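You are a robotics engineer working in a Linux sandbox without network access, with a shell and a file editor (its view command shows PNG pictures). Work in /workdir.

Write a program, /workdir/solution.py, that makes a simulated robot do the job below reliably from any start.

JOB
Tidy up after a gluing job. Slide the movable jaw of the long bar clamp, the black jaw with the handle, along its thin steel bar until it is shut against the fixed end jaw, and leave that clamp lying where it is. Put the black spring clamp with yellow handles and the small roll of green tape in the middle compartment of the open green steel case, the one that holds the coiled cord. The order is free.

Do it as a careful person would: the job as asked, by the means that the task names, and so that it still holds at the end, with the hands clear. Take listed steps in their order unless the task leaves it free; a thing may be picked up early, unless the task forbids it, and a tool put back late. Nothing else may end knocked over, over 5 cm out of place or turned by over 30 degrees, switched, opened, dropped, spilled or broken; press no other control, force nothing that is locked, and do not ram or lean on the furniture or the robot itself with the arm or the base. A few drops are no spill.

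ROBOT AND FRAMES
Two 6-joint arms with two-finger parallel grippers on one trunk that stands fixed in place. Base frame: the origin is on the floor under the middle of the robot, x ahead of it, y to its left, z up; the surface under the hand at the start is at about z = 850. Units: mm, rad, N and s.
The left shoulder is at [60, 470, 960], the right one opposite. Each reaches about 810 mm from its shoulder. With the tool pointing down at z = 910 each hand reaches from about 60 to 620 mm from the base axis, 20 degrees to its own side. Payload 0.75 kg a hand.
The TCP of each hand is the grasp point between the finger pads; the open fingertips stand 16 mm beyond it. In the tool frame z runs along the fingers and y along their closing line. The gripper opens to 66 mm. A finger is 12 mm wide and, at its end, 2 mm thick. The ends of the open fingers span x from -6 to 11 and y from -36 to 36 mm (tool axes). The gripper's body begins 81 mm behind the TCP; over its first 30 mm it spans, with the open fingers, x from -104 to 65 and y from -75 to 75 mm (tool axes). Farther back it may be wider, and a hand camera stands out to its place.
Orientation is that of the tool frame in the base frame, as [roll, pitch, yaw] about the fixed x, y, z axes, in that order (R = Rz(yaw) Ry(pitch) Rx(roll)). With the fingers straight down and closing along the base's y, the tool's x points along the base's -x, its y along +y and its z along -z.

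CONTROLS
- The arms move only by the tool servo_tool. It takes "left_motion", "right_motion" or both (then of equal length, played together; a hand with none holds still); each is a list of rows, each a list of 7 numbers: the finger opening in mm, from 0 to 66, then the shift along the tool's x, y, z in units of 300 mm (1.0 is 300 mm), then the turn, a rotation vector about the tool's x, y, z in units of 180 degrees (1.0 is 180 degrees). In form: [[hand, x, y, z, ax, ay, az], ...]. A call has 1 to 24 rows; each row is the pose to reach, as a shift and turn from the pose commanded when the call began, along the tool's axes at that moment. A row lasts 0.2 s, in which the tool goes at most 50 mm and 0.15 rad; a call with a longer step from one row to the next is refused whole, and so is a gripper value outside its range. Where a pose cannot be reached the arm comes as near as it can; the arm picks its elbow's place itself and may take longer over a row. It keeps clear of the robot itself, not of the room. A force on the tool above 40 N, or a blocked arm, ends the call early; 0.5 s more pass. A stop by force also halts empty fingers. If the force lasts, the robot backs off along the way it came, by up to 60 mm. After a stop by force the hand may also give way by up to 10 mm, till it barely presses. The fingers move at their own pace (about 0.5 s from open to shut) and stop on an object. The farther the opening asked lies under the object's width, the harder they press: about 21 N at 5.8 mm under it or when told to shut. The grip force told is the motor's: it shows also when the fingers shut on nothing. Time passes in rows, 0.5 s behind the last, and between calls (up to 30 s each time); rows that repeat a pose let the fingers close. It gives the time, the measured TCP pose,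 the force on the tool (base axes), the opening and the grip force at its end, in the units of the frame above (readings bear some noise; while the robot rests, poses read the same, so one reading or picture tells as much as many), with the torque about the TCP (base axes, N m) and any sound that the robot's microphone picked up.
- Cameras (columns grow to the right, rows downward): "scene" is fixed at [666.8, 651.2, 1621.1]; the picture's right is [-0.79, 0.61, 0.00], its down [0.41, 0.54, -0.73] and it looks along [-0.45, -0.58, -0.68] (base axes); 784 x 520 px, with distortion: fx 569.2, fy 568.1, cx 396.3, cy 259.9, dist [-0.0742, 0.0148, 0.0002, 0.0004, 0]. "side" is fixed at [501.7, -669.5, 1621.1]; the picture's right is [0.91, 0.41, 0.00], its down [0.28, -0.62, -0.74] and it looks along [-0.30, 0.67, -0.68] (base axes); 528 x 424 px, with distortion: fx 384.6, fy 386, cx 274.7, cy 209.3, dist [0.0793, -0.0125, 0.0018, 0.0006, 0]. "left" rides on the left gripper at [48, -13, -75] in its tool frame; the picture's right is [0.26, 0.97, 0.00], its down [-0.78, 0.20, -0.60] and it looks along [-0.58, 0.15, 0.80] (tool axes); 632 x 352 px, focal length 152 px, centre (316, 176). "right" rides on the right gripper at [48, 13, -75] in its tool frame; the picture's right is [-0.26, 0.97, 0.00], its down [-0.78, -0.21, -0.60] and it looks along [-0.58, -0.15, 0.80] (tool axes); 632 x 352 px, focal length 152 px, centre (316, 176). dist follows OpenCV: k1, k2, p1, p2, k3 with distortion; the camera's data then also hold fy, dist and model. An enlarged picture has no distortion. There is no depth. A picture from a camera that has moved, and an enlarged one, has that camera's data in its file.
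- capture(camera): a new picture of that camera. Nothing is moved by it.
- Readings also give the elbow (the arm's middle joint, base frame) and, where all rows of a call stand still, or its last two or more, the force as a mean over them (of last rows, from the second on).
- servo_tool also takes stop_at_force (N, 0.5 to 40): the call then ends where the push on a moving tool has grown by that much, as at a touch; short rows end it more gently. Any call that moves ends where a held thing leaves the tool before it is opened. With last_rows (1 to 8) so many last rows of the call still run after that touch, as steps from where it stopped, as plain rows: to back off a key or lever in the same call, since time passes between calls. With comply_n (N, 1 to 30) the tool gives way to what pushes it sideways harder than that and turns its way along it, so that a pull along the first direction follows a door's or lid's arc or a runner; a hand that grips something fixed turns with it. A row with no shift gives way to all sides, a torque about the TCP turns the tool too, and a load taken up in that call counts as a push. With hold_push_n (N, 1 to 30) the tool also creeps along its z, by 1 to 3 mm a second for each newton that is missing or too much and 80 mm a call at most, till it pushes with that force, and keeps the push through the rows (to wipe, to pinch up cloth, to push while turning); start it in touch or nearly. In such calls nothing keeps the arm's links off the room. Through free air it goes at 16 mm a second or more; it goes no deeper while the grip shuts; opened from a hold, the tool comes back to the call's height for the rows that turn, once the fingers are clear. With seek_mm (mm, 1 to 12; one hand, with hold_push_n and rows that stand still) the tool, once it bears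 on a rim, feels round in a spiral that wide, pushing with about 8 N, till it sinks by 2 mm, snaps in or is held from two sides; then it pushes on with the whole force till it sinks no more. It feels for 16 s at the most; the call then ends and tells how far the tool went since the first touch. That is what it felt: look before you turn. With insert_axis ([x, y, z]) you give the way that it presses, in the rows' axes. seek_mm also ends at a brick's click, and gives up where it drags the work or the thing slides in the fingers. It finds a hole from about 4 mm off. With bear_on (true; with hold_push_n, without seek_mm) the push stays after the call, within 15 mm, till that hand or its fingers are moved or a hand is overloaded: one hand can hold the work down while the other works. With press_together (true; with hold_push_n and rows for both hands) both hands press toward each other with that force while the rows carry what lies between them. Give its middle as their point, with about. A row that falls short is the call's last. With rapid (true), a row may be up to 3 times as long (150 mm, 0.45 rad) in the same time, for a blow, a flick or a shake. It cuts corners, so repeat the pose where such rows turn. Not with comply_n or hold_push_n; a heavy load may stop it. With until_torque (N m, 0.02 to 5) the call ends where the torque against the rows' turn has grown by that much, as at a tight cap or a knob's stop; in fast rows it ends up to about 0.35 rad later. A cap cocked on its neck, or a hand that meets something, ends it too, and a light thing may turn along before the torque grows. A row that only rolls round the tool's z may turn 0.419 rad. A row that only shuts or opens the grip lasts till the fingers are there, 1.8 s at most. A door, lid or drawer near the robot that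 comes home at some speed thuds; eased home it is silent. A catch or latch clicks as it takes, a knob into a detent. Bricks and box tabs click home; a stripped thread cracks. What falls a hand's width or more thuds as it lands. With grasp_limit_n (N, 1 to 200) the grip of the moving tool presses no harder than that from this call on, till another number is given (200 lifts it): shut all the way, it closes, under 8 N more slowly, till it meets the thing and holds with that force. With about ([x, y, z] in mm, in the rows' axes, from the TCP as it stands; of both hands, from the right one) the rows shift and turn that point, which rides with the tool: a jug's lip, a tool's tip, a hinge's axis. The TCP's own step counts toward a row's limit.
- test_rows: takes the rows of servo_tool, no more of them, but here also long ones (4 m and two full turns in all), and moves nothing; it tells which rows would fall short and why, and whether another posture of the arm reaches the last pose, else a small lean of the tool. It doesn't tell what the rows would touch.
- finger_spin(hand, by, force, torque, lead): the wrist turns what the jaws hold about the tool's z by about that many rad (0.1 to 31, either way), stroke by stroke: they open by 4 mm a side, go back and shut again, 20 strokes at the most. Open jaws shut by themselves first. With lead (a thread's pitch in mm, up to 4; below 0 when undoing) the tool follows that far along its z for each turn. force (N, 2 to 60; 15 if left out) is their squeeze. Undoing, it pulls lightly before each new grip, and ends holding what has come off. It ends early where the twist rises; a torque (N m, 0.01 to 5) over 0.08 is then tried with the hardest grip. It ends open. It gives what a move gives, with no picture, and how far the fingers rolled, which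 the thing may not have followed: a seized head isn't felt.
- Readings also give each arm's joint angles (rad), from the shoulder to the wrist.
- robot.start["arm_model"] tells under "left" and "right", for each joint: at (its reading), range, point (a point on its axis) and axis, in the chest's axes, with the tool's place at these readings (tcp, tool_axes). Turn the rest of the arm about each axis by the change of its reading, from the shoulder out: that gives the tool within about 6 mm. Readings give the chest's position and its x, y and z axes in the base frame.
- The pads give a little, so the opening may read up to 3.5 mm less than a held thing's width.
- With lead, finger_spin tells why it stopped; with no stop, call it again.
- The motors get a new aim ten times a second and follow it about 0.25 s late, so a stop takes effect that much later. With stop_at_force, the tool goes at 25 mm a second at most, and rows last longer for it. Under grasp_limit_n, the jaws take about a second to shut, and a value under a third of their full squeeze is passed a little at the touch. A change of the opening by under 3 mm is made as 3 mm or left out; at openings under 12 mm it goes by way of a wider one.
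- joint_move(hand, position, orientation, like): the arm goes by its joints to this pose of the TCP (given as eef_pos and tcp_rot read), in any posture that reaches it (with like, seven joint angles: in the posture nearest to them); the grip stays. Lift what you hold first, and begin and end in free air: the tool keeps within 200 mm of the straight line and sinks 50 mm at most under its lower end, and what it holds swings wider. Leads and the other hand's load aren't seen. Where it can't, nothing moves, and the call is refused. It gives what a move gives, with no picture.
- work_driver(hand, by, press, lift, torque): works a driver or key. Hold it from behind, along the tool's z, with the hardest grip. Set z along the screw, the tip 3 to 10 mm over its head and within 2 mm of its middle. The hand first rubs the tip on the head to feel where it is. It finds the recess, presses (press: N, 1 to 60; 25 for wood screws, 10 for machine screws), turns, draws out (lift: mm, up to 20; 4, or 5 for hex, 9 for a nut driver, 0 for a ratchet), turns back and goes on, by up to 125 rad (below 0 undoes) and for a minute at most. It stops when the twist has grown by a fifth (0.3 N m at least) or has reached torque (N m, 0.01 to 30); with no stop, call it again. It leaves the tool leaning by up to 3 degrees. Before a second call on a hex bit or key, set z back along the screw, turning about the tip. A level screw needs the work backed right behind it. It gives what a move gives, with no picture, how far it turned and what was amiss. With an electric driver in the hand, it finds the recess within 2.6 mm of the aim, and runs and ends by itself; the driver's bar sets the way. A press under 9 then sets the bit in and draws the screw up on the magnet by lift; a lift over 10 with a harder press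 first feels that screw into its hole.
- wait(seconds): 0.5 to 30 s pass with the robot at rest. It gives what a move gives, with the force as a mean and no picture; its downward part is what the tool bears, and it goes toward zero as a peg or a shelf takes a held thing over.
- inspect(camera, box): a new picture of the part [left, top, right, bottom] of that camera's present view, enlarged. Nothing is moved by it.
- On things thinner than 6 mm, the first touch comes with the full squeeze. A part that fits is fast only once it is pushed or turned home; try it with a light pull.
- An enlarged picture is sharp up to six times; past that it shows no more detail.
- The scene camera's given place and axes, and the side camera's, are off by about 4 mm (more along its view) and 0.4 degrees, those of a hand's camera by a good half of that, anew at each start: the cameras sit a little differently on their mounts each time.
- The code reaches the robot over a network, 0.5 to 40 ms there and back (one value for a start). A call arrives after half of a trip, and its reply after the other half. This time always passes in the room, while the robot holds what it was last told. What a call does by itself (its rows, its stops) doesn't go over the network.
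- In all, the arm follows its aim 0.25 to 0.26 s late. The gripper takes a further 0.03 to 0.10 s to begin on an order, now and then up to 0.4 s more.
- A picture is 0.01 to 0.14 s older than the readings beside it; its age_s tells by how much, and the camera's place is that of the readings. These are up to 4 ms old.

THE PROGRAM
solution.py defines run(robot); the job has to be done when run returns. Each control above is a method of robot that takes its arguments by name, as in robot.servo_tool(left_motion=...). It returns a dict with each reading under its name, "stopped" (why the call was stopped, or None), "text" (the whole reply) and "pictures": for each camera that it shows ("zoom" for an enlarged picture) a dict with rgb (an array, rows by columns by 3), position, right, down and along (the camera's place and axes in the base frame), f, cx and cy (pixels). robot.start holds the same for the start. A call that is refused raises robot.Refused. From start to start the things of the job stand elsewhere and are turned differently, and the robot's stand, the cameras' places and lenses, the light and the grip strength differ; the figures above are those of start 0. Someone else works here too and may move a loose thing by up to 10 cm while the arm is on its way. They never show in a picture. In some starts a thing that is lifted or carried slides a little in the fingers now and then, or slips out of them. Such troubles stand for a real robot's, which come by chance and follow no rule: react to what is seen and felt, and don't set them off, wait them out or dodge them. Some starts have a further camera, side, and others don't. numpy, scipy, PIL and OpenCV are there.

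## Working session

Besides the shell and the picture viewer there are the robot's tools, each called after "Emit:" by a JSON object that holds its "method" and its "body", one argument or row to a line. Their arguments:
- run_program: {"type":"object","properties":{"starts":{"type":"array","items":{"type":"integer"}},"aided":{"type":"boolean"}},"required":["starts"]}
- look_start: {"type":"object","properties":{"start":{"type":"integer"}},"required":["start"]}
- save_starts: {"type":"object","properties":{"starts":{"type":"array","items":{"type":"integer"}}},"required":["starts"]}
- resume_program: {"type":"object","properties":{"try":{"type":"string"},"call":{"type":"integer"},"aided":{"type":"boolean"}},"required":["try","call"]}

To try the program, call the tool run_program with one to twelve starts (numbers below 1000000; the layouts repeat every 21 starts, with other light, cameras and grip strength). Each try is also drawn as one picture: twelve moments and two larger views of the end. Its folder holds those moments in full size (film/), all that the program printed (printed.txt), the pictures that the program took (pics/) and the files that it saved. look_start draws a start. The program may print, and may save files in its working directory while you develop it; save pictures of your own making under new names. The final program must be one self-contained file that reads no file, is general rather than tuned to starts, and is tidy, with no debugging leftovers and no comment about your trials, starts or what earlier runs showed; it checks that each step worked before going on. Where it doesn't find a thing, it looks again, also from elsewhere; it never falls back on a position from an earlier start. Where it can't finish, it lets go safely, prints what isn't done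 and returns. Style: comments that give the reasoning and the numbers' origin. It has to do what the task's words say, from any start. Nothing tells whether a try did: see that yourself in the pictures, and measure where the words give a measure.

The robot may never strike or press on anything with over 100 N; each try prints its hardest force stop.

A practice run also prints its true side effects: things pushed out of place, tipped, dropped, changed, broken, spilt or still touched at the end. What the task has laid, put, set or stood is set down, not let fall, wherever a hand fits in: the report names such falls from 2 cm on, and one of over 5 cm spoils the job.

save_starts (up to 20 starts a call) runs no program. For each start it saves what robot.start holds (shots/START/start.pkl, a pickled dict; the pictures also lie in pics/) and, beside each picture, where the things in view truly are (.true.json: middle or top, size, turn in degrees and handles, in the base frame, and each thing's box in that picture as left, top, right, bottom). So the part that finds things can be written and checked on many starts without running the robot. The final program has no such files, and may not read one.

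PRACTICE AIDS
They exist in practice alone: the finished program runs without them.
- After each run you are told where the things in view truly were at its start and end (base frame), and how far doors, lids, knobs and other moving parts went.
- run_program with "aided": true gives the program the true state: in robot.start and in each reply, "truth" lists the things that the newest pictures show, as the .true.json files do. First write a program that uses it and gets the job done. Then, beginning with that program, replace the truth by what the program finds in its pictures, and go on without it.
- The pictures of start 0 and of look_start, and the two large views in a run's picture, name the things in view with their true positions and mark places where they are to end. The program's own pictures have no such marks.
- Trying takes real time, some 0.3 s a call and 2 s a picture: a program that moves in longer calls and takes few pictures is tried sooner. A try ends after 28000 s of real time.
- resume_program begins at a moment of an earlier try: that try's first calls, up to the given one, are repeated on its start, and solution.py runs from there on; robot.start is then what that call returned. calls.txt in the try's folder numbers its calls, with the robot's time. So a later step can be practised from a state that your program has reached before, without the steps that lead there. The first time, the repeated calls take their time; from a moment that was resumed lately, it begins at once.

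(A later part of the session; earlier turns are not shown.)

View /workdir/dev/m0.png

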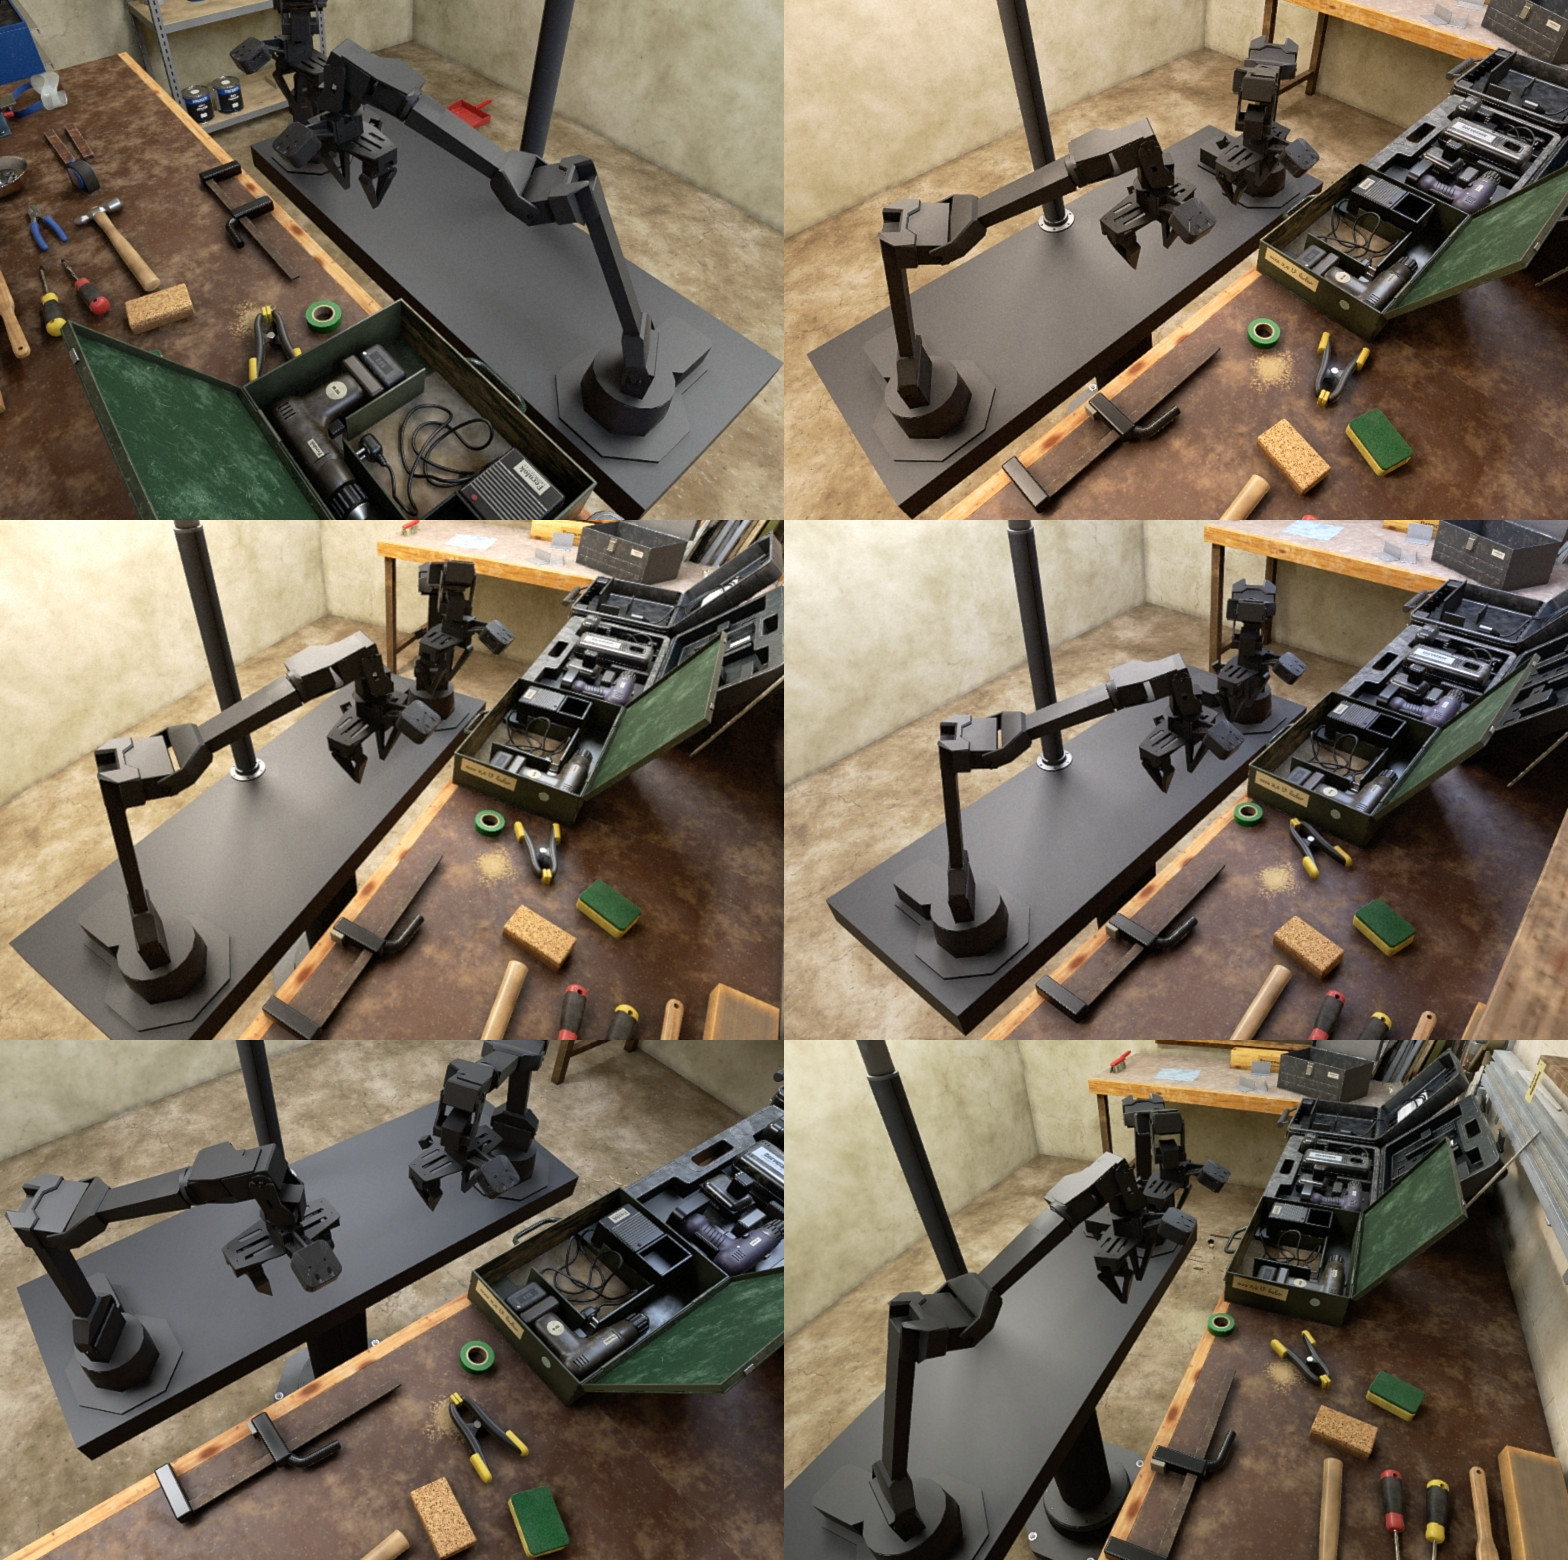

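View /workdir/dev/m6.png

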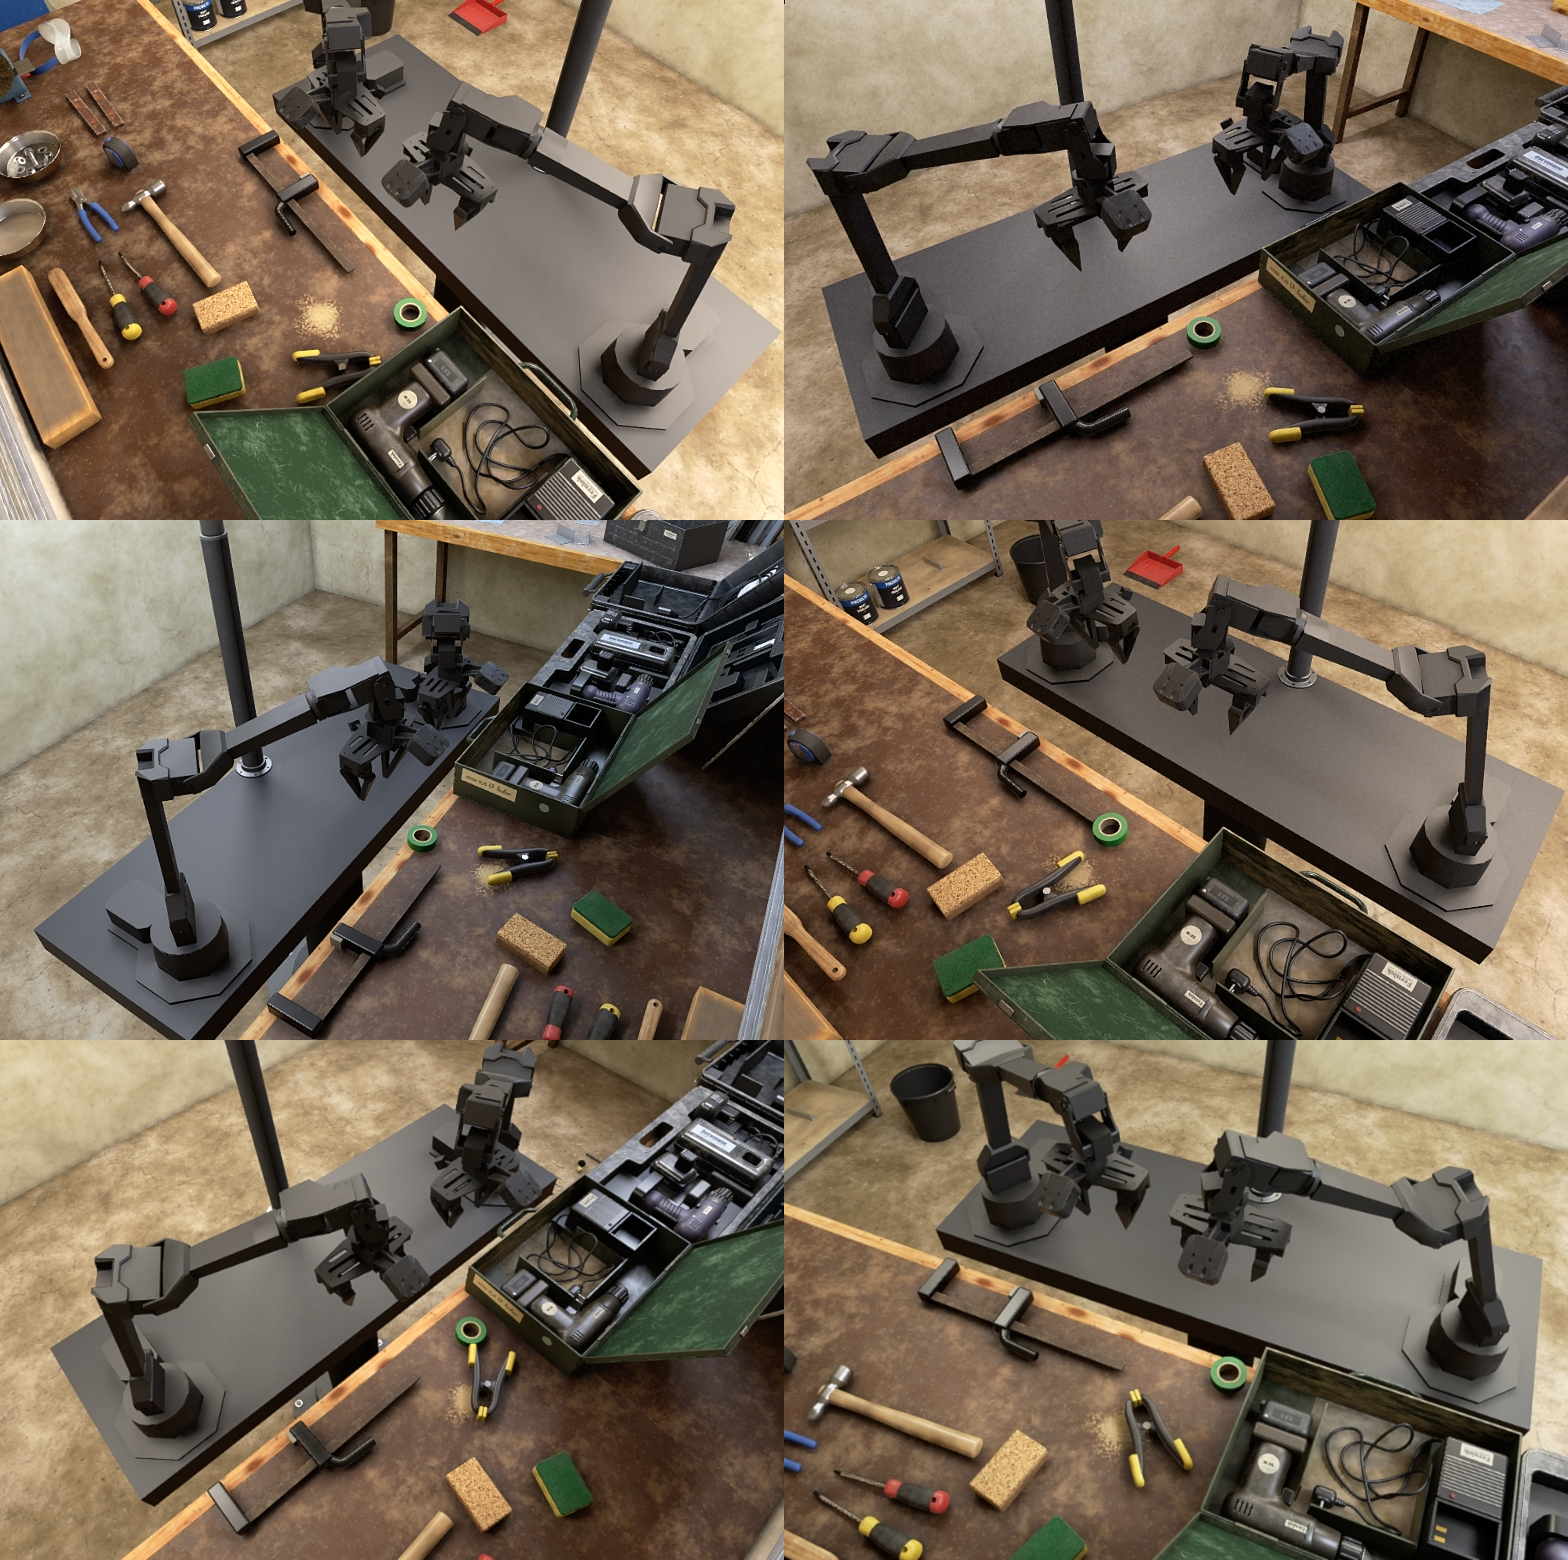

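View /workdir/dev/m12.png

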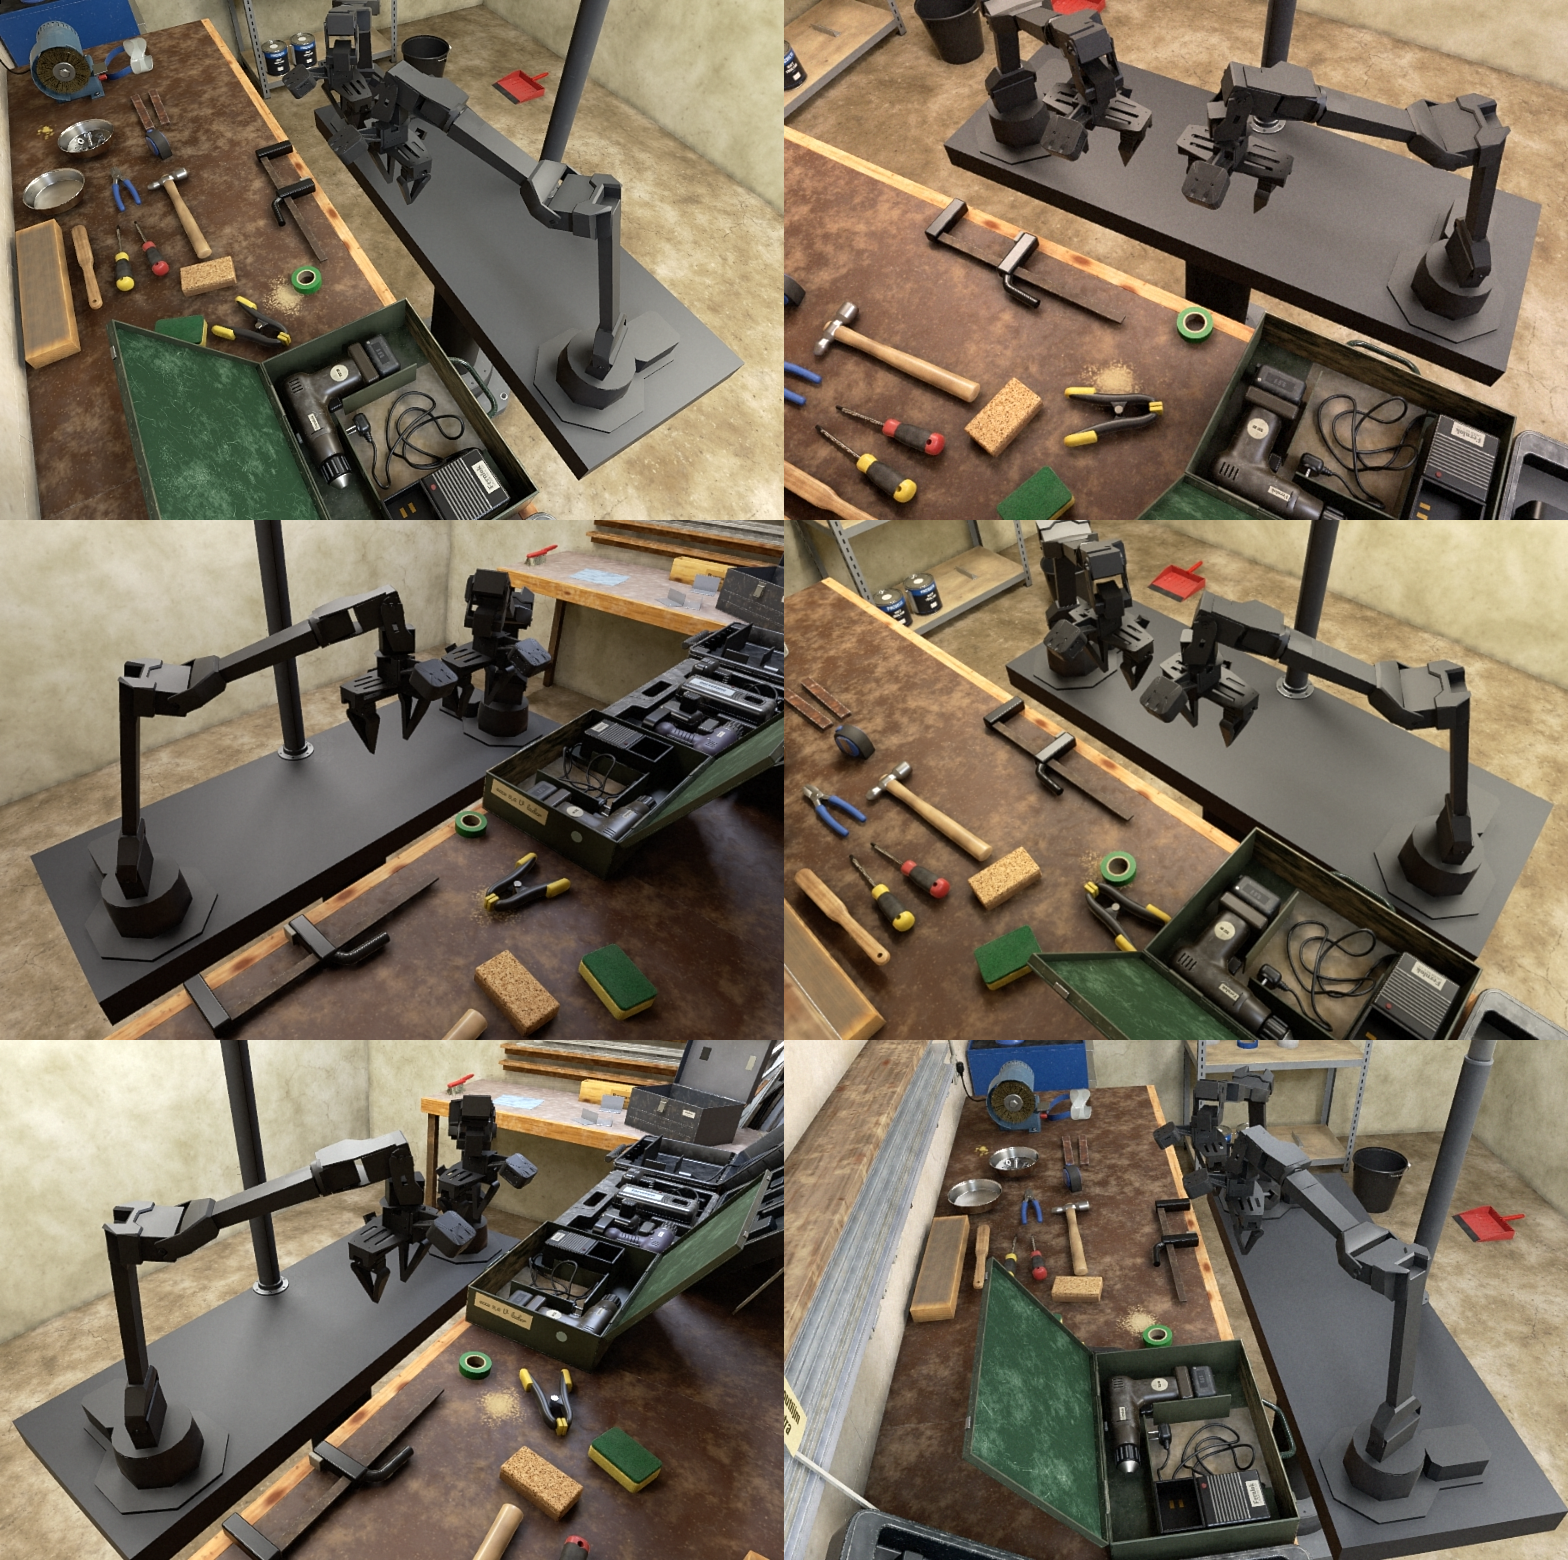

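```bash
cd /workdir; python3 - <<'E'
from PIL import Image
im=Image.new('RGB',(632*2,352*4))
for i,s in enumerate([0,5,8,11]):
    for j,c in enumerate(['left','right']):
        im.paste(Image.open(f'/workdir/shots/{s}/pics/000_{c}.png'),(j*632,i*352))
im.save('/workdir/dev/h.png')
E
```

```text
(no output)
```

View /workdir/dev/h.png

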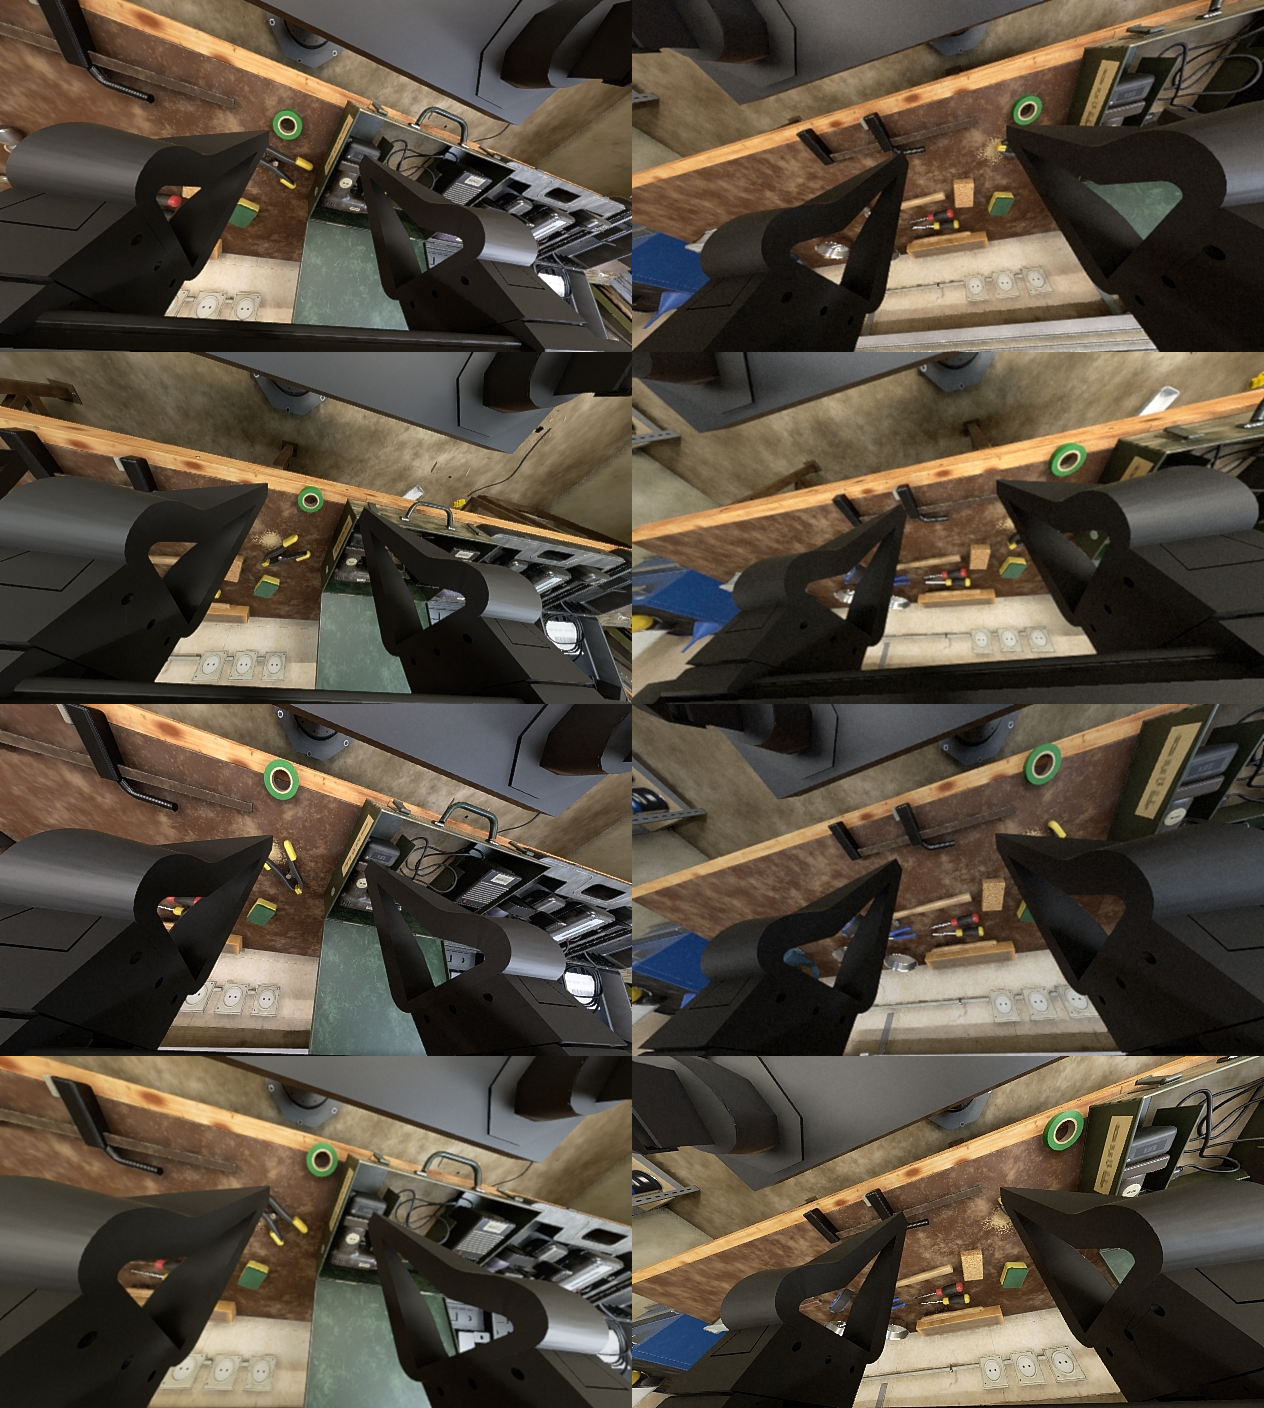

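```bash
cd /workdir; cat > solution.py <<'E'
import numpy as np, pickle, os
from scipy.spatial.transform import Rotation as Rot
LOG=[]
def rpy(v): return Rot.from_euler('xyz',v).as_matrix()
def down(yaw): return Rot.from_euler('z',yaw).as_matrix()@np.diag([-1.,1,-1])
class Arm:
    def __init__(s,robot,side):
        s.r=robot;s.side=side;s.last=robot.start
        s.p=np.array(robot.start[side+'_eef_pos']);s.R=rpy(robot.start[side+'_tcp_rot']);s.g=66
    def go(s,p,R=None,g=None,step=30,**kw):
        R=s.R if R is None else R; g=s.g if g is None else g
        d=s.R.T@(np.array(p)-s.p); w=Rot.from_matrix(s.R.T@R).as_rotvec()
        n=max(1,int(np.ceil(max(np.linalg.norm(d)/step,np.linalg.norm(w)/0.12))))
        rows=[[g,*(d*k/n/300),*(w*k/n/np.pi)] for k in range(1,n+1)]
        o=s.r.servo_tool(**{s.side+'_motion':[[float(x) for x in r] for r in rows]},**kw)
        s.p=np.array(p,float);s.R=R;s.g=g;s.last=o
        print('GO',s.side,p,'->',o[s.side+'_eef_pos'],o[s.side+'_tcp_rot'],o[s.side+'_contact_force'],o['stopped'],list(o.get('pictures',{})),o['time_s'])
        LOG.append(('go',o))
        return o
def proj(c,P):
    d=np.array(P)-c['position']; z=d@c['along']
    return c['cx']+c['f']*(d@c['right'])/z, c['cy']+c['f']*(d@c['down'])/z
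def run(robot):
    print(os.getcwd(), os.listdir('.'), dir(robot))
    T={t['name']:t for t in robot.start['truth']} if isinstance(robot.start['truth'],list) else None
    print(type(robot.start['truth']), str(robot.start['truth'])[:600])
    def insp(cam,P,w):
        c=robot.start['pictures'][cam]; u,v=proj(c,P)
        o=robot.inspect(camera=cam,box=[int(u-w),int(v-w),int(u+w),int(v+w)]); LOG.append(('insp',o))
        z=o['pictures']['zoom']; print('INSP',{k:(v.shape if k=='rgb' else v) for k,v in z.items()},o['time_s'])
    insp('scene',[310,-330,860],70)
    insp('side',[474,34,860],40)
    L=Arm(robot,'left');R=Arm(robot,'right')
    o=R.go([330,-350,1000],down(0)); print(o['text']); print(o.keys())
    o=robot.capture(camera='right'); LOG.append(('cap',o)); print(o['text'])
    o=robot.inspect(camera='right',box=[150,0,480,200]); LOG.append(('insp',o))
    z=o['pictures']['zoom']; print('INSP',{k:(v.shape if k=='rgb' else v) for k,v in z.items()},o['time_s'])
    R.go([330,-330,930],down(np.pi/2))
    o=robot.capture(camera='right'); LOG.append(('cap',o))
    L.go([470,34,960],down(0))
    o=robot.capture(camera='left'); LOG.append(('cap',o))
    o=robot.inspect(camera='left',box=[150,0,480,200]); LOG.append(('insp',o))
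    L.go([470,34,1080],down(0))
    L.go([380,355,1080],down(0))
    o=robot.capture(camera='left'); LOG.append(('cap',o))
    o=robot.inspect(camera='left',box=[150,0,480,200]); LOG.append(('insp',o))
    pickle.dump(LOG,open('log.pkl','wb'))
E
```

```text
(no output)
```

Emit:
{"method": "run_program", "body": {
  "starts": [0],
  "aided": true
}}

```text
start 0: the program crashed; ended at 0 s after 1 calls; force stops 0; side effects: none; picture: runs/003_start0/film.png
truly, at the start (base frame, mm): bar clamp jaw middle [330.0, -299.0, 864.0], slid to 100.0 (shut -35.0, open 300.0); spring clamp middle [474.0, 34.0, 862.0], turned -110.0 degrees; steel case middle bay top [367.0, 355.0, 854.0], turned -90.0 degrees; insulating tape middle [351.0, 42.0, 859.0], turned -125.0 degrees; steel drill case latch middle [254.0, 200.0, 902.0], turned to 172.0 degrees (shut 0.0, open 172.0); square battery catch middle [332.0, 177.0, 883.0], turned to -0.0 degrees (shut 0.0, open 7.0); square battery middle [351.0, 216.0, 883.0], turned 90.0 degrees; old cordless drill middle [456.0, 255.0, 883.0], turned 90.0 degrees; old cordless drill trigger middle [463.0, 254.0, 883.0], slid to -0.0 (shut 0.0, open 8.0); steel case handle middle [229.0, 347.0, 897.0], turned to 28.2 degrees (shut 0.0, open 85.0); box charger plug middle [445.0, 305.0, 871.0], turned -174.0 degrees; box charger cord middle [365.0, 375.0, 871.0]; bar clamp middle [308.0, -284.0, 864.0], turned 0.0 degrees; steel drill case middle [406.0, 350.0, 896.0], turned -90.0 degrees; old cordless drill chuck middle [508.0, 362.0, 882.0], turned to 0.4 degrees (shut 0.0, open 360.0); sanding block middle [580.0, -150.0, 865.0], turned -10.0 degrees
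truly, at the end (base frame, mm): bar clamp jaw middle [330.0, -299.0, 864.0], slid to 100.0 (shut -35.0, open 300.0); spring clamp middle [474.0, 34.0, 862.0], turned -110.0 degrees; steel case middle bay top [367.0, 355.0, 854.0], turned -90.0 degrees; insulating tape middle [351.0, 42.0, 859.0], turned -125.0 degrees; steel drill case latch middle [254.0, 200.0, 902.0], turned to 172.0 degrees (shut 0.0, open 172.0); square battery catch middle [332.0, 177.0, 883.0], turned to -0.0 degrees (shut 0.0, open 7.0); square battery middle [351.0, 216.0, 883.0], turned 90.0 degrees; old cordless drill middle [456.0, 255.0, 883.0], turned 90.0 degrees; old cordless drill trigger middle [463.0, 254.0, 883.0], slid to -0.0 (shut 0.0, open 8.0); steel case handle middle [229.0, 347.0, 897.0], turned to 28.2 degrees (shut 0.0, open 85.0); box charger plug middle [445.0, 305.0, 871.0], turned -174.0 degrees; box charger cord middle [365.0, 375.0, 871.0]; bar clamp middle [308.0, -284.0, 864.0], turned 0.0 degrees; steel drill case middle [406.0, 350.0, 896.0], turned -90.0 degrees; old cordless drill chuck middle [508.0, 362.0, 882.0], turned to 0.4 degrees (shut 0.0, open 360.0); sanding block middle [580.0, -150.0, 865.0], turned -10.0 degrees
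truly, parts that move: bar clamp jaw slides from -35 (shut) to 300 (open) mm: 100 at the start, 100 to 100 on the way, 100 at the end; steel drill case latch turns from 0 (shut) to 172 (open) degrees: 172 at the start, 172 to 172 on the way, 172 at the end; square battery catch turns from 0 (shut) to 7 (open) degrees: -0 at the start, -0 to -0 on the way, -0 at the end; old cordless drill trigger slides from 0 (shut) to 8 (open) mm: -0 at the start, -0 to -0 on the way, -0 at the end; steel case handle turns from 0 (shut) to 85 (open) degrees: 28.2 at the start, 28.2 to 28.2 on the way, 28.2 at the end; old cordless drill chuck turns from 0 (shut) to 360 (open) degrees: 0.4 at the start, 0.4 to 0.4 on the way, 0.4 at the end
/workdir/runs/003_start0 ['.link', 'solution.py', 'printed.txt', 'pics'] ['Refused', '__class__', '__delattr__', '__dict__', '__dir__', '__doc__', '__eq__', '__firstlineno__', '__format__', '__ge__', '__getattr__', '__getattribute__', '__getstate__', '__gt__', '__hash__', '__init__', '__init_subclass__', '__le__', '__lt__', '__module__', '__ne__', '__new__', '__reduce__', '__reduce_ex__', '__repr__', '__setattr__', '__sizeof__', '__static_attributes__', '__str__', '__subclasshook__', '__weakref__', '_answer', '_n', 'start']
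<class 'list'> [{'name': 'bar clamp jaw', 'centre': [330.0, -299.0, 864.0], 'handles': [[382.0, -250.0, 864.0]], 'moves': 'slides', 'axis': [0.0, 1.0, 0.0], 'now': 100.0, 'shut_open': [-35.0, 300.0]}, {'name': 'spring clamp', 'centre': [474.0, 34.0, 862.0], 'size': [152.0, 43.0, 23.0], 'yaw': -110.0, 'tilt': 2, 'foot_top_z': [849.0, 876.0], 'handles': [[466.0, 76.0, 861.0]]}, {'name': 'steel case middle bay', 'top': [367.0, 355.0, 854.0], 'size': [160.0, 190.0], 'yaw': -90.0}, {'name': 'insulating tape', 'centre': [351.0, 42.0, 859.0], 'size': [62.0, 62.0, 19.0], 'yaw': -125.0, 'tilt': 0, 'foot_top_z': [850.
Traceback (most recent call last):
  File "solution.py", line 31, in run
    insp('scene',[310,-330,860],70)
    ~~~~^^^^^^^^^^^^^^^^^^^^^^^^^^^
  File "solution.py", line 30, in insp
    z=o['pictures']['zoom']; print('INSP',{k:(v.shape if k=='rgb' else v) for k,v in z.items()},o['time_s'])
                                                                                                ~^^^^^^^^^^
KeyError: 'time_s'
```

```bash
cd /workdir; sed -i "s/for k,v in z.items()},o\['time_s'\])/for k,v in z.items()},list(o),o['text'])/" solution.py; ls runs/003_start0 runs/003_start0/*; cat runs/003_start0/calls.txt
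```

```text
runs/003_start0/calls.txt
runs/003_start0/film.png
runs/003_start0/printed.txt
runs/003_start0/solution.py

runs/003_start0:
calls.txt
film
film.png
pics
printed.txt
solution.py

runs/003_start0/film:
00_0s.png
01_0s.png
02_0s.png
03_0s.png
04_0s.png
05_0s.png
06_0s.png
07_0s.png
08_0s.png
09_0s.png
10_0s.png
11_0s.png

runs/003_start0/pics:
000_left.json
000_left.png
000_right.json
000_right.png
000_scene.json
000_scene.png
000_side.json
000_side.png
001_zoom.json
001_zoom.png
1 0.1 s inspect
```

Emit:
{"method": "run_program", "body": {
  "starts": [0],
  "aided": true
}}

```text
start 0: the program ran to its end; ended at 12 s after 14 calls; force stops 0; side effects: none; picture: runs/004_start0/film.png
truly, at the start (base frame, mm): bar clamp jaw middle [330.0, -299.0, 864.0], slid to 100.0 (shut -35.0, open 300.0); spring clamp middle [474.0, 34.0, 862.0], turned -110.0 degrees; steel case middle bay top [367.0, 355.0, 854.0], turned -90.0 degrees; insulating tape middle [351.0, 42.0, 859.0], turned -125.0 degrees; steel drill case latch middle [254.0, 200.0, 902.0], turned to 172.0 degrees (shut 0.0, open 172.0); square battery catch middle [332.0, 177.0, 883.0], turned to -0.0 degrees (shut 0.0, open 7.0); square battery middle [351.0, 216.0, 883.0], turned 90.0 degrees; old cordless drill middle [456.0, 255.0, 883.0], turned 90.0 degrees; old cordless drill trigger middle [463.0, 254.0, 883.0], slid to -0.0 (shut 0.0, open 8.0); steel case handle middle [229.0, 347.0, 897.0], turned to 28.2 degrees (shut 0.0, open 85.0); box charger plug middle [445.0, 305.0, 871.0], turned -174.0 degrees; box charger cord middle [365.0, 375.0, 871.0]; bar clamp middle [308.0, -284.0, 864.0], turned 0.0 degrees; steel drill case middle [406.0, 350.0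, 896.0], turned -90.0 degrees; old cordless drill chuck middle [508.0, 362.0, 882.0], turned to 0.4 degrees (shut 0.0, open 360.0); sanding block middle [580.0, -150.0, 865.0], turned -10.0 degrees
truly, at the end (base frame, mm): bar clamp jaw middle [330.0, -299.0, 864.0], slid to 100.0 (shut -35.0, open 300.0); spring clamp middle [474.0, 34.0, 862.0], turned -110.0 degrees; steel case middle bay top [367.0, 355.0, 854.0], turned -90.0 degrees; insulating tape middle [351.0, 42.0, 859.0], turned -125.0 degrees; bar clamp middle [308.0, -284.0, 864.0], turned 0.0 degrees; steel case handle middle [229.0, 347.0, 897.0], turned to 28.2 degrees (shut 0.0, open 85.0); box charger cord middle [365.0, 375.0, 871.0]; steel drill case middle [406.0, 350.0, 896.0], turned -90.0 degrees; box charger middle [387.0, 492.0, 903.0], turned -90.0 degrees; steel drill case latch middle [254.0, 500.0, 902.0], turned to 172.0 degrees (shut 0.0, open 172.0); box charger plug middle [445.0, 305.0, 871.0], turned -174.0 degrees; square battery middle [351.0, 216.0, 883.0], turned 90.0 degrees; steel drill case latch middle [254.0, 200.0, 902.0], turned to 172.0 degrees (shut 0.0, open 172.0); old cordless drill trigger middle [463.0, 254.0, 883.0], slid to -0.0 (shut 0.0, open 8.0); old cordless drill chuck middle [508.0, 362.0, 882.0], turned to 0.4 degrees (shut 0.0, open 360.0); square battery catch middle [332.0, 177.0, 883.0], turned to -0.0 degrees (shut 0.0, open 7.0)
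truly, parts that move: bar clamp jaw slides from -35 (shut) to 300 (open) mm: 100 at the start, 100 to 100 on the way, 100 at the end; steel drill case latch turns from 0 (shut) to 172 (open) degrees: 172 at the start, 172 to 172 on the way, 172 at the end; square battery catch turns from 0 (shut) to 7 (open) degrees: -0 at the start, -0 to -0 on the way, -0 at the end; old cordless drill trigger slides from 0 (shut) to 8 (open) mm: -0 at the start, -0 to -0 on the way, -0 at the end; steel case handle turns from 0 (shut) to 85 (open) degrees: 28.2 at the start, 28.2 to 28.2 on the way, 28.2 at the end; old cordless drill chuck turns from 0 (shut) to 360 (open) degrees: 0.4 at the start, 0.4 to 0.4 on the way, 0.4 at the end; steel drill case latch turns from 0 (shut) to 172 (open) degrees: 172 at the start, 172 to 172 on the way, 172 at the end; steel drill case latch turns from 0 (shut) to 172 (open) degrees: 172 at the start, 172 to 172 on the way, 172 at the end
rray([ 501.7, -669.5, 1621.1]), 'right': array([0.9113, 0.4117, 0.    ]), 'down': array([ 0.2789, -0.6173, -0.7356]), 'along': array([-0.3029,  0.6704, -0.6774]), 'f': 2063.5, 'cx': -274.4, 'cy': -24.6, 'age_s': 0.045, 'rgb': (425, 528, 3)} ['stopped', 'text', '5.37 times; it has an f, cx and cy of its own', 'truth', 'pictures'] 5.37 times; it has an f, cx and cy of its own
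GO right [330, -350, 1000] -> [330.4, -348.6, 996.0] [3.138, -0.014, -3.14] [13.5, 6.9, 4.7] None [] 2.8
time_s: 2.8
left_eef_pos: [281.2, 68.6, 1130.0]
left_tcp_rot: [3.135, -0.007, 3.14]
left_contact_force: [-8.6, 15.3, -12.5]
left_torque: [-0.3, -0.22, 0.01]
left_grip_width: 66.0
left_grip_force: 0.1
left_joint angles: [1.065, 0.475, 0.0, 0.648, 0.003, 2.03, 1.063]
left_elbow: [152.1, 303.9, 1200.0]
right_eef_pos: [330.4, -348.6, 996.0]
right_tcp_rot: [3.138, -0.014, -3.14]
right_contact_force: [13.5, 6.9, 4.7]
right_torque: [-0.19, 0.23, 0.02]
right_grip_width: 66.0
right_grip_force: 0.2
right_joint angles: [0.415, -0.173, 0.0, 1.979, 0.009, 1.347, 0.41]
right_elbow: [66.1, -467.1, 1266.2]
right joints allow a turn about the tool's z of: [2.618, -3.316]
chest position: [-0.0, -0.1, 960.0]
chest axes: [[1.0, 0.0, 0.0], [0.0, 1.0, 0.0], [0.0, 0.0, 1.0]]
dict_keys(['stopped', 'text', 'time_s', 'left_eef_pos', 'left_tcp_rot', 'left_contact_force', 'left_torque', 'left_grip_width', 'left_grip_force', 'left_joint angles', 'left_elbow', 'right_eef_pos', 'right_tcp_rot', 'right_contact_force', 'right_torque', 'right_grip_width', 'right_grip_force', 'right_joint angles', 'right_elbow', "right joints allow a turn about the tool's z of", 'chest position', 'chest axes', 'truth', 'pictures'])
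taken
INSP {'position': array([ 283.8, -336.6, 1072. ]), 'right': array([ 2.55e-01,  9.67e-01, -2.00e-04]), 'down': array([ 0.7843, -0.2067,  0.585 ]), 'along': array([ 0.5656, -0.1493, -0.8111]), 'f': 266.6, 'cx': 317.8, 'cy': 309.8, 'age_s': 0.024, 'rgb': (352, 632, 3)} ['stopped', 'text', '1.76 times; it has an f, cx and cy of its own', 'truth', 'pictures'] 1.76 times; it has an f, cx and cy of its own
GO right [330, -330, 930] -> [331.6, -328.7, 935.3] [-3.137, 0.014, -1.576] [0.0, 0.7, 6.1] None [] 6.2
GO left [470, 34, 960] -> [406.8, 45.8, 1016.2] [3.14, -0.005, 3.14] [-6.9, 8.4, -0.6] None [] 8.1
GO left [470, 34, 1080] -> [407.1, 45.4, 1007.7] [3.126, -0.016, 3.14] [0.6, -1.8, -0.7] None [] 8.9
GO left [380, 355, 1080] -> [319.3, 366.0, 1013.6] [-3.138, -0.018, 3.14] [11.2, -5.8, 3.9] None [] 12.0
```

```bash
cd /workdir; cat runs/004_start0/calls.txt; ls runs/004_start0/pics; python3 - <<'E'
import pickle
L=pickle.load(open('runs/004_start0/log.pkl','rb'))
for k,o in L:
    if k=='go': print(o['text']); print('---')
E
python3 - <<'E'
from PIL import Image
import glob
fs=sorted(f for f in glob.glob('/workdir/runs/004_start0/pics/*.png') if '000_' not in f)
print(fs)
im=Image.new('RGB',(1420,520+352*4))
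im.paste(Image.open(fs[0]),(0,0));im.paste(Image.open(fs[1]),(784,0))
for i,f in enumerate(fs[2:]): im.paste(Image.open(f),((i%2)*632,520+(i//2)*352))
im.save('/workdir/dev/h.png')
E
```

```text
1 0.1 s inspect
2 0.1 s inspect
3 2.8 s servo_tool
4 2.8 s capture
5 2.8 s inspect
6 6.2 s servo_tool
7 6.2 s capture
8 8.1 s servo_tool
9 8.1 s capture
10 8.2 s inspect
11 8.9 s servo_tool
12 12.0 s servo_tool
13 12.0 s capture
14 12.0 s inspect
000_left.json
000_left.png
000_right.json
000_right.png
000_scene.json
000_scene.png
000_side.json
000_side.png
001_zoom.json
001_zoom.png
002_zoom.json
002_zoom.png
004_right.json
004_right.png
005_zoom.json
005_zoom.png
008_right.json
008_right.png
010_left.json
010_left.png
011_zoom.json
011_zoom.png
015_left.json
015_left.png
016_zoom.json
016_zoom.png
time_s: 2.8
left_eef_pos: [281.2, 68.6, 1130.0]
left_tcp_rot: [3.135, -0.007, 3.14]
left_contact_force: [-8.6, 15.3, -12.5]
left_torque: [-0.3, -0.22, 0.01]
left_grip_width: 66.0
left_grip_force: 0.1
left_joint angles: [1.065, 0.475, 0.0, 0.648, 0.003, 2.03, 1.063]
left_elbow: [152.1, 303.9, 1200.0]
right_eef_pos: [330.4, -348.6, 996.0]
right_tcp_rot: [3.138, -0.014, -3.14]
right_contact_force: [13.5, 6.9, 4.7]
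right_torque: [-0.19, 0.23, 0.02]
right_grip_width: 66.0
right_grip_force: 0.2
right_joint angles: [0.415, -0.173, 0.0, 1.979, 0.009, 1.347, 0.41]
right_elbow: [66.1, -467.1, 1266.2]
right joints allow a turn about the tool's z of: [2.618, -3.316]
chest position: [-0.0, -0.1, 960.0]
chest axes: [[1.0, 0.0, 0.0], [0.0, 1.0, 0.0], [0.0, 0.0, 1.0]]
---
time_s: 6.2
left_eef_pos: [281.3, 68.5, 1130.2]
left_tcp_rot: [3.135, -0.007, 3.14]
left_contact_force: [-6.6, 11.3, -8.7]
left_torque: [-0.25, -0.2, 0.05]
left_grip_width: 66.0
left_grip_force: 0.1
left_joint angles: [1.065, 0.475, 0.0, 0.646, 0.003, 2.032, 1.063]
left_elbow: [152.1, 303.9, 1200.0]
right_eef_pos: [331.6, -328.7, 935.3]
right_tcp_rot: [-3.137, 0.014, -1.576]
right_contact_force: [0.0, 0.7, 6.1]
right_torque: [-0.2, 0.18, 0.03]
right_grip_width: 66.0
right_grip_force: 0.1
right_joint angles: [0.473, -0.087, 0.0, 2.103, 0.01, 1.115, -1.1]
right_elbow: [89.0, -454.9, 1264.0]
right joints allow a turn about the tool's z of: [4.014, -1.92]
chest position: [-0.0, -0.1, 960.0]
chest axes: [[1.0, 0.0, 0.0], [0.0, 1.0, 0.0], [0.0, 0.0, 1.0]]
---
time_s: 8.1
left_eef_pos: [406.8, 45.8, 1016.2]
left_tcp_rot: [3.14, -0.005, 3.14]
left_contact_force: [-6.9, 8.4, -0.6]
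left_torque: [-0.23, -0.29, 0.06]
left_grip_width: 66.0
left_grip_force: 0.1
left_joint angles: [0.885, 0.908, 0.0, 0.258, 0.003, 1.981, 0.883]
left_elbow: [232.9, 259.0, 1098.1]
left hand out of reach, approached as far as the arm can: row 7 (row 7: the arm is stretched; short by 27.0 mm and 0.0 rad)
right_eef_pos: [331.3, -328.7, 934.8]
right_tcp_rot: [-3.138, 0.014, -1.574]
right_contact_force: [-0.3, 0.0, 4.7]
right_torque: [-0.08, 0.12, 0.02]
right_grip_width: 66.0
right_grip_force: 0.0
right_joint angles: [0.473, -0.087, 0.0, 2.105, 0.012, 1.115, -1.101]
right_elbow: [90.0, -454.9, 1264.0]
left joints allow a turn about the tool's z of: [3.84, -2.094]
chest position: [-0.0, -0.1, 960.0]
chest axes: [[1.0, 0.0, 0.0], [0.0, 1.0, 0.0], [0.0, 0.0, 1.0]]
---
time_s: 8.9
left_eef_pos: [407.1, 45.4, 1007.7]
left_tcp_rot: [3.126, -0.016, 3.14]
left_contact_force: [0.6, -1.8, -0.7]
left_torque: [0.33, 0.16, 0.04]
left_grip_width: 66.0
left_grip_force: 0.1
left_joint angles: [0.885, 0.949, 0.0, 0.206, 0.003, 2.009, 0.883]
left_elbow: [237.0, 254.8, 1085.9]
left hand out of reach, approached as far as the arm can: row 1 (row 1: the arm is stretched; short by 28.0 mm and 0.0 rad)
right_eef_pos: [331.0, -328.6, 934.3]
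right_tcp_rot: [-3.14, 0.014, -1.574]
right_contact_force: [-2.0, -1.0, 4.2]
right_torque: [-0.1, 0.1, 0.0]
right_grip_width: 66.0
right_grip_force: 0.0
right_joint angles: [0.473, -0.086, 0.0, 2.105, 0.012, 1.115, -1.101]
right_elbow: [90.0, -454.9, 1264.0]
left joints allow a turn about the tool's z of: [3.84, -2.094]
chest position: [-0.0, -0.1, 960.0]
chest axes: [[1.0, 0.0, 0.0], [0.0, 1.0, 0.0], [0.0, 0.0, 1.0]]
---
time_s: 12.0
left_eef_pos: [319.3, 366.0, 1013.6]
left_tcp_rot: [-3.138, -0.018, 3.14]
left_contact_force: [11.2, -5.8, 3.9]
left_torque: [0.15, 0.11, 0.0]
left_grip_width: 66.0
left_grip_force: 0.0
left_joint angles: [0.374, -0.239, 0.0, 1.984, 0.01, 1.41, 0.37]
left_elbow: [48.0, 474.9, 1266.0]
right_eef_pos: [330.8, -328.6, 933.9]
right_tcp_rot: [3.141, 0.014, -1.574]
right_contact_force: [-2.2, -0.9, 4.3]
right_torque: [-0.14, 0.11, 0.0]
right_grip_width: 66.0
right_grip_force: 0.1
right_joint angles: [0.473, -0.086, 0.0, 2.107, 0.012, 1.114, -1.101]
right_elbow: [90.0, -454.9, 1264.0]
left joints allow a turn about the tool's z of: [3.316, -2.618]
chest position: [-0.0, -0.1, 960.0]
chest axes: [[1.0, 0.0, 0.0], [0.0, 1.0, 0.0], [0.0, 0.0, 1.0]]
---
['/workdir/runs/004_start0/pics/001_zoom.png', '/workdir/runs/004_start0/pics/002_zoom.png', '/workdir/runs/004_start0/pics/004_right.png', '/workdir/runs/004_start0/pics/005_zoom.png', '/workdir/runs/004_start0/pics/008_right.png', '/workdir/runs/004_start0/pics/010_left.png', '/workdir/runs/004_start0/pics/011_zoom.png', '/workdir/runs/004_start0/pics/015_left.png', '/workdir/runs/004_start0/pics/016_zoom.png']
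```

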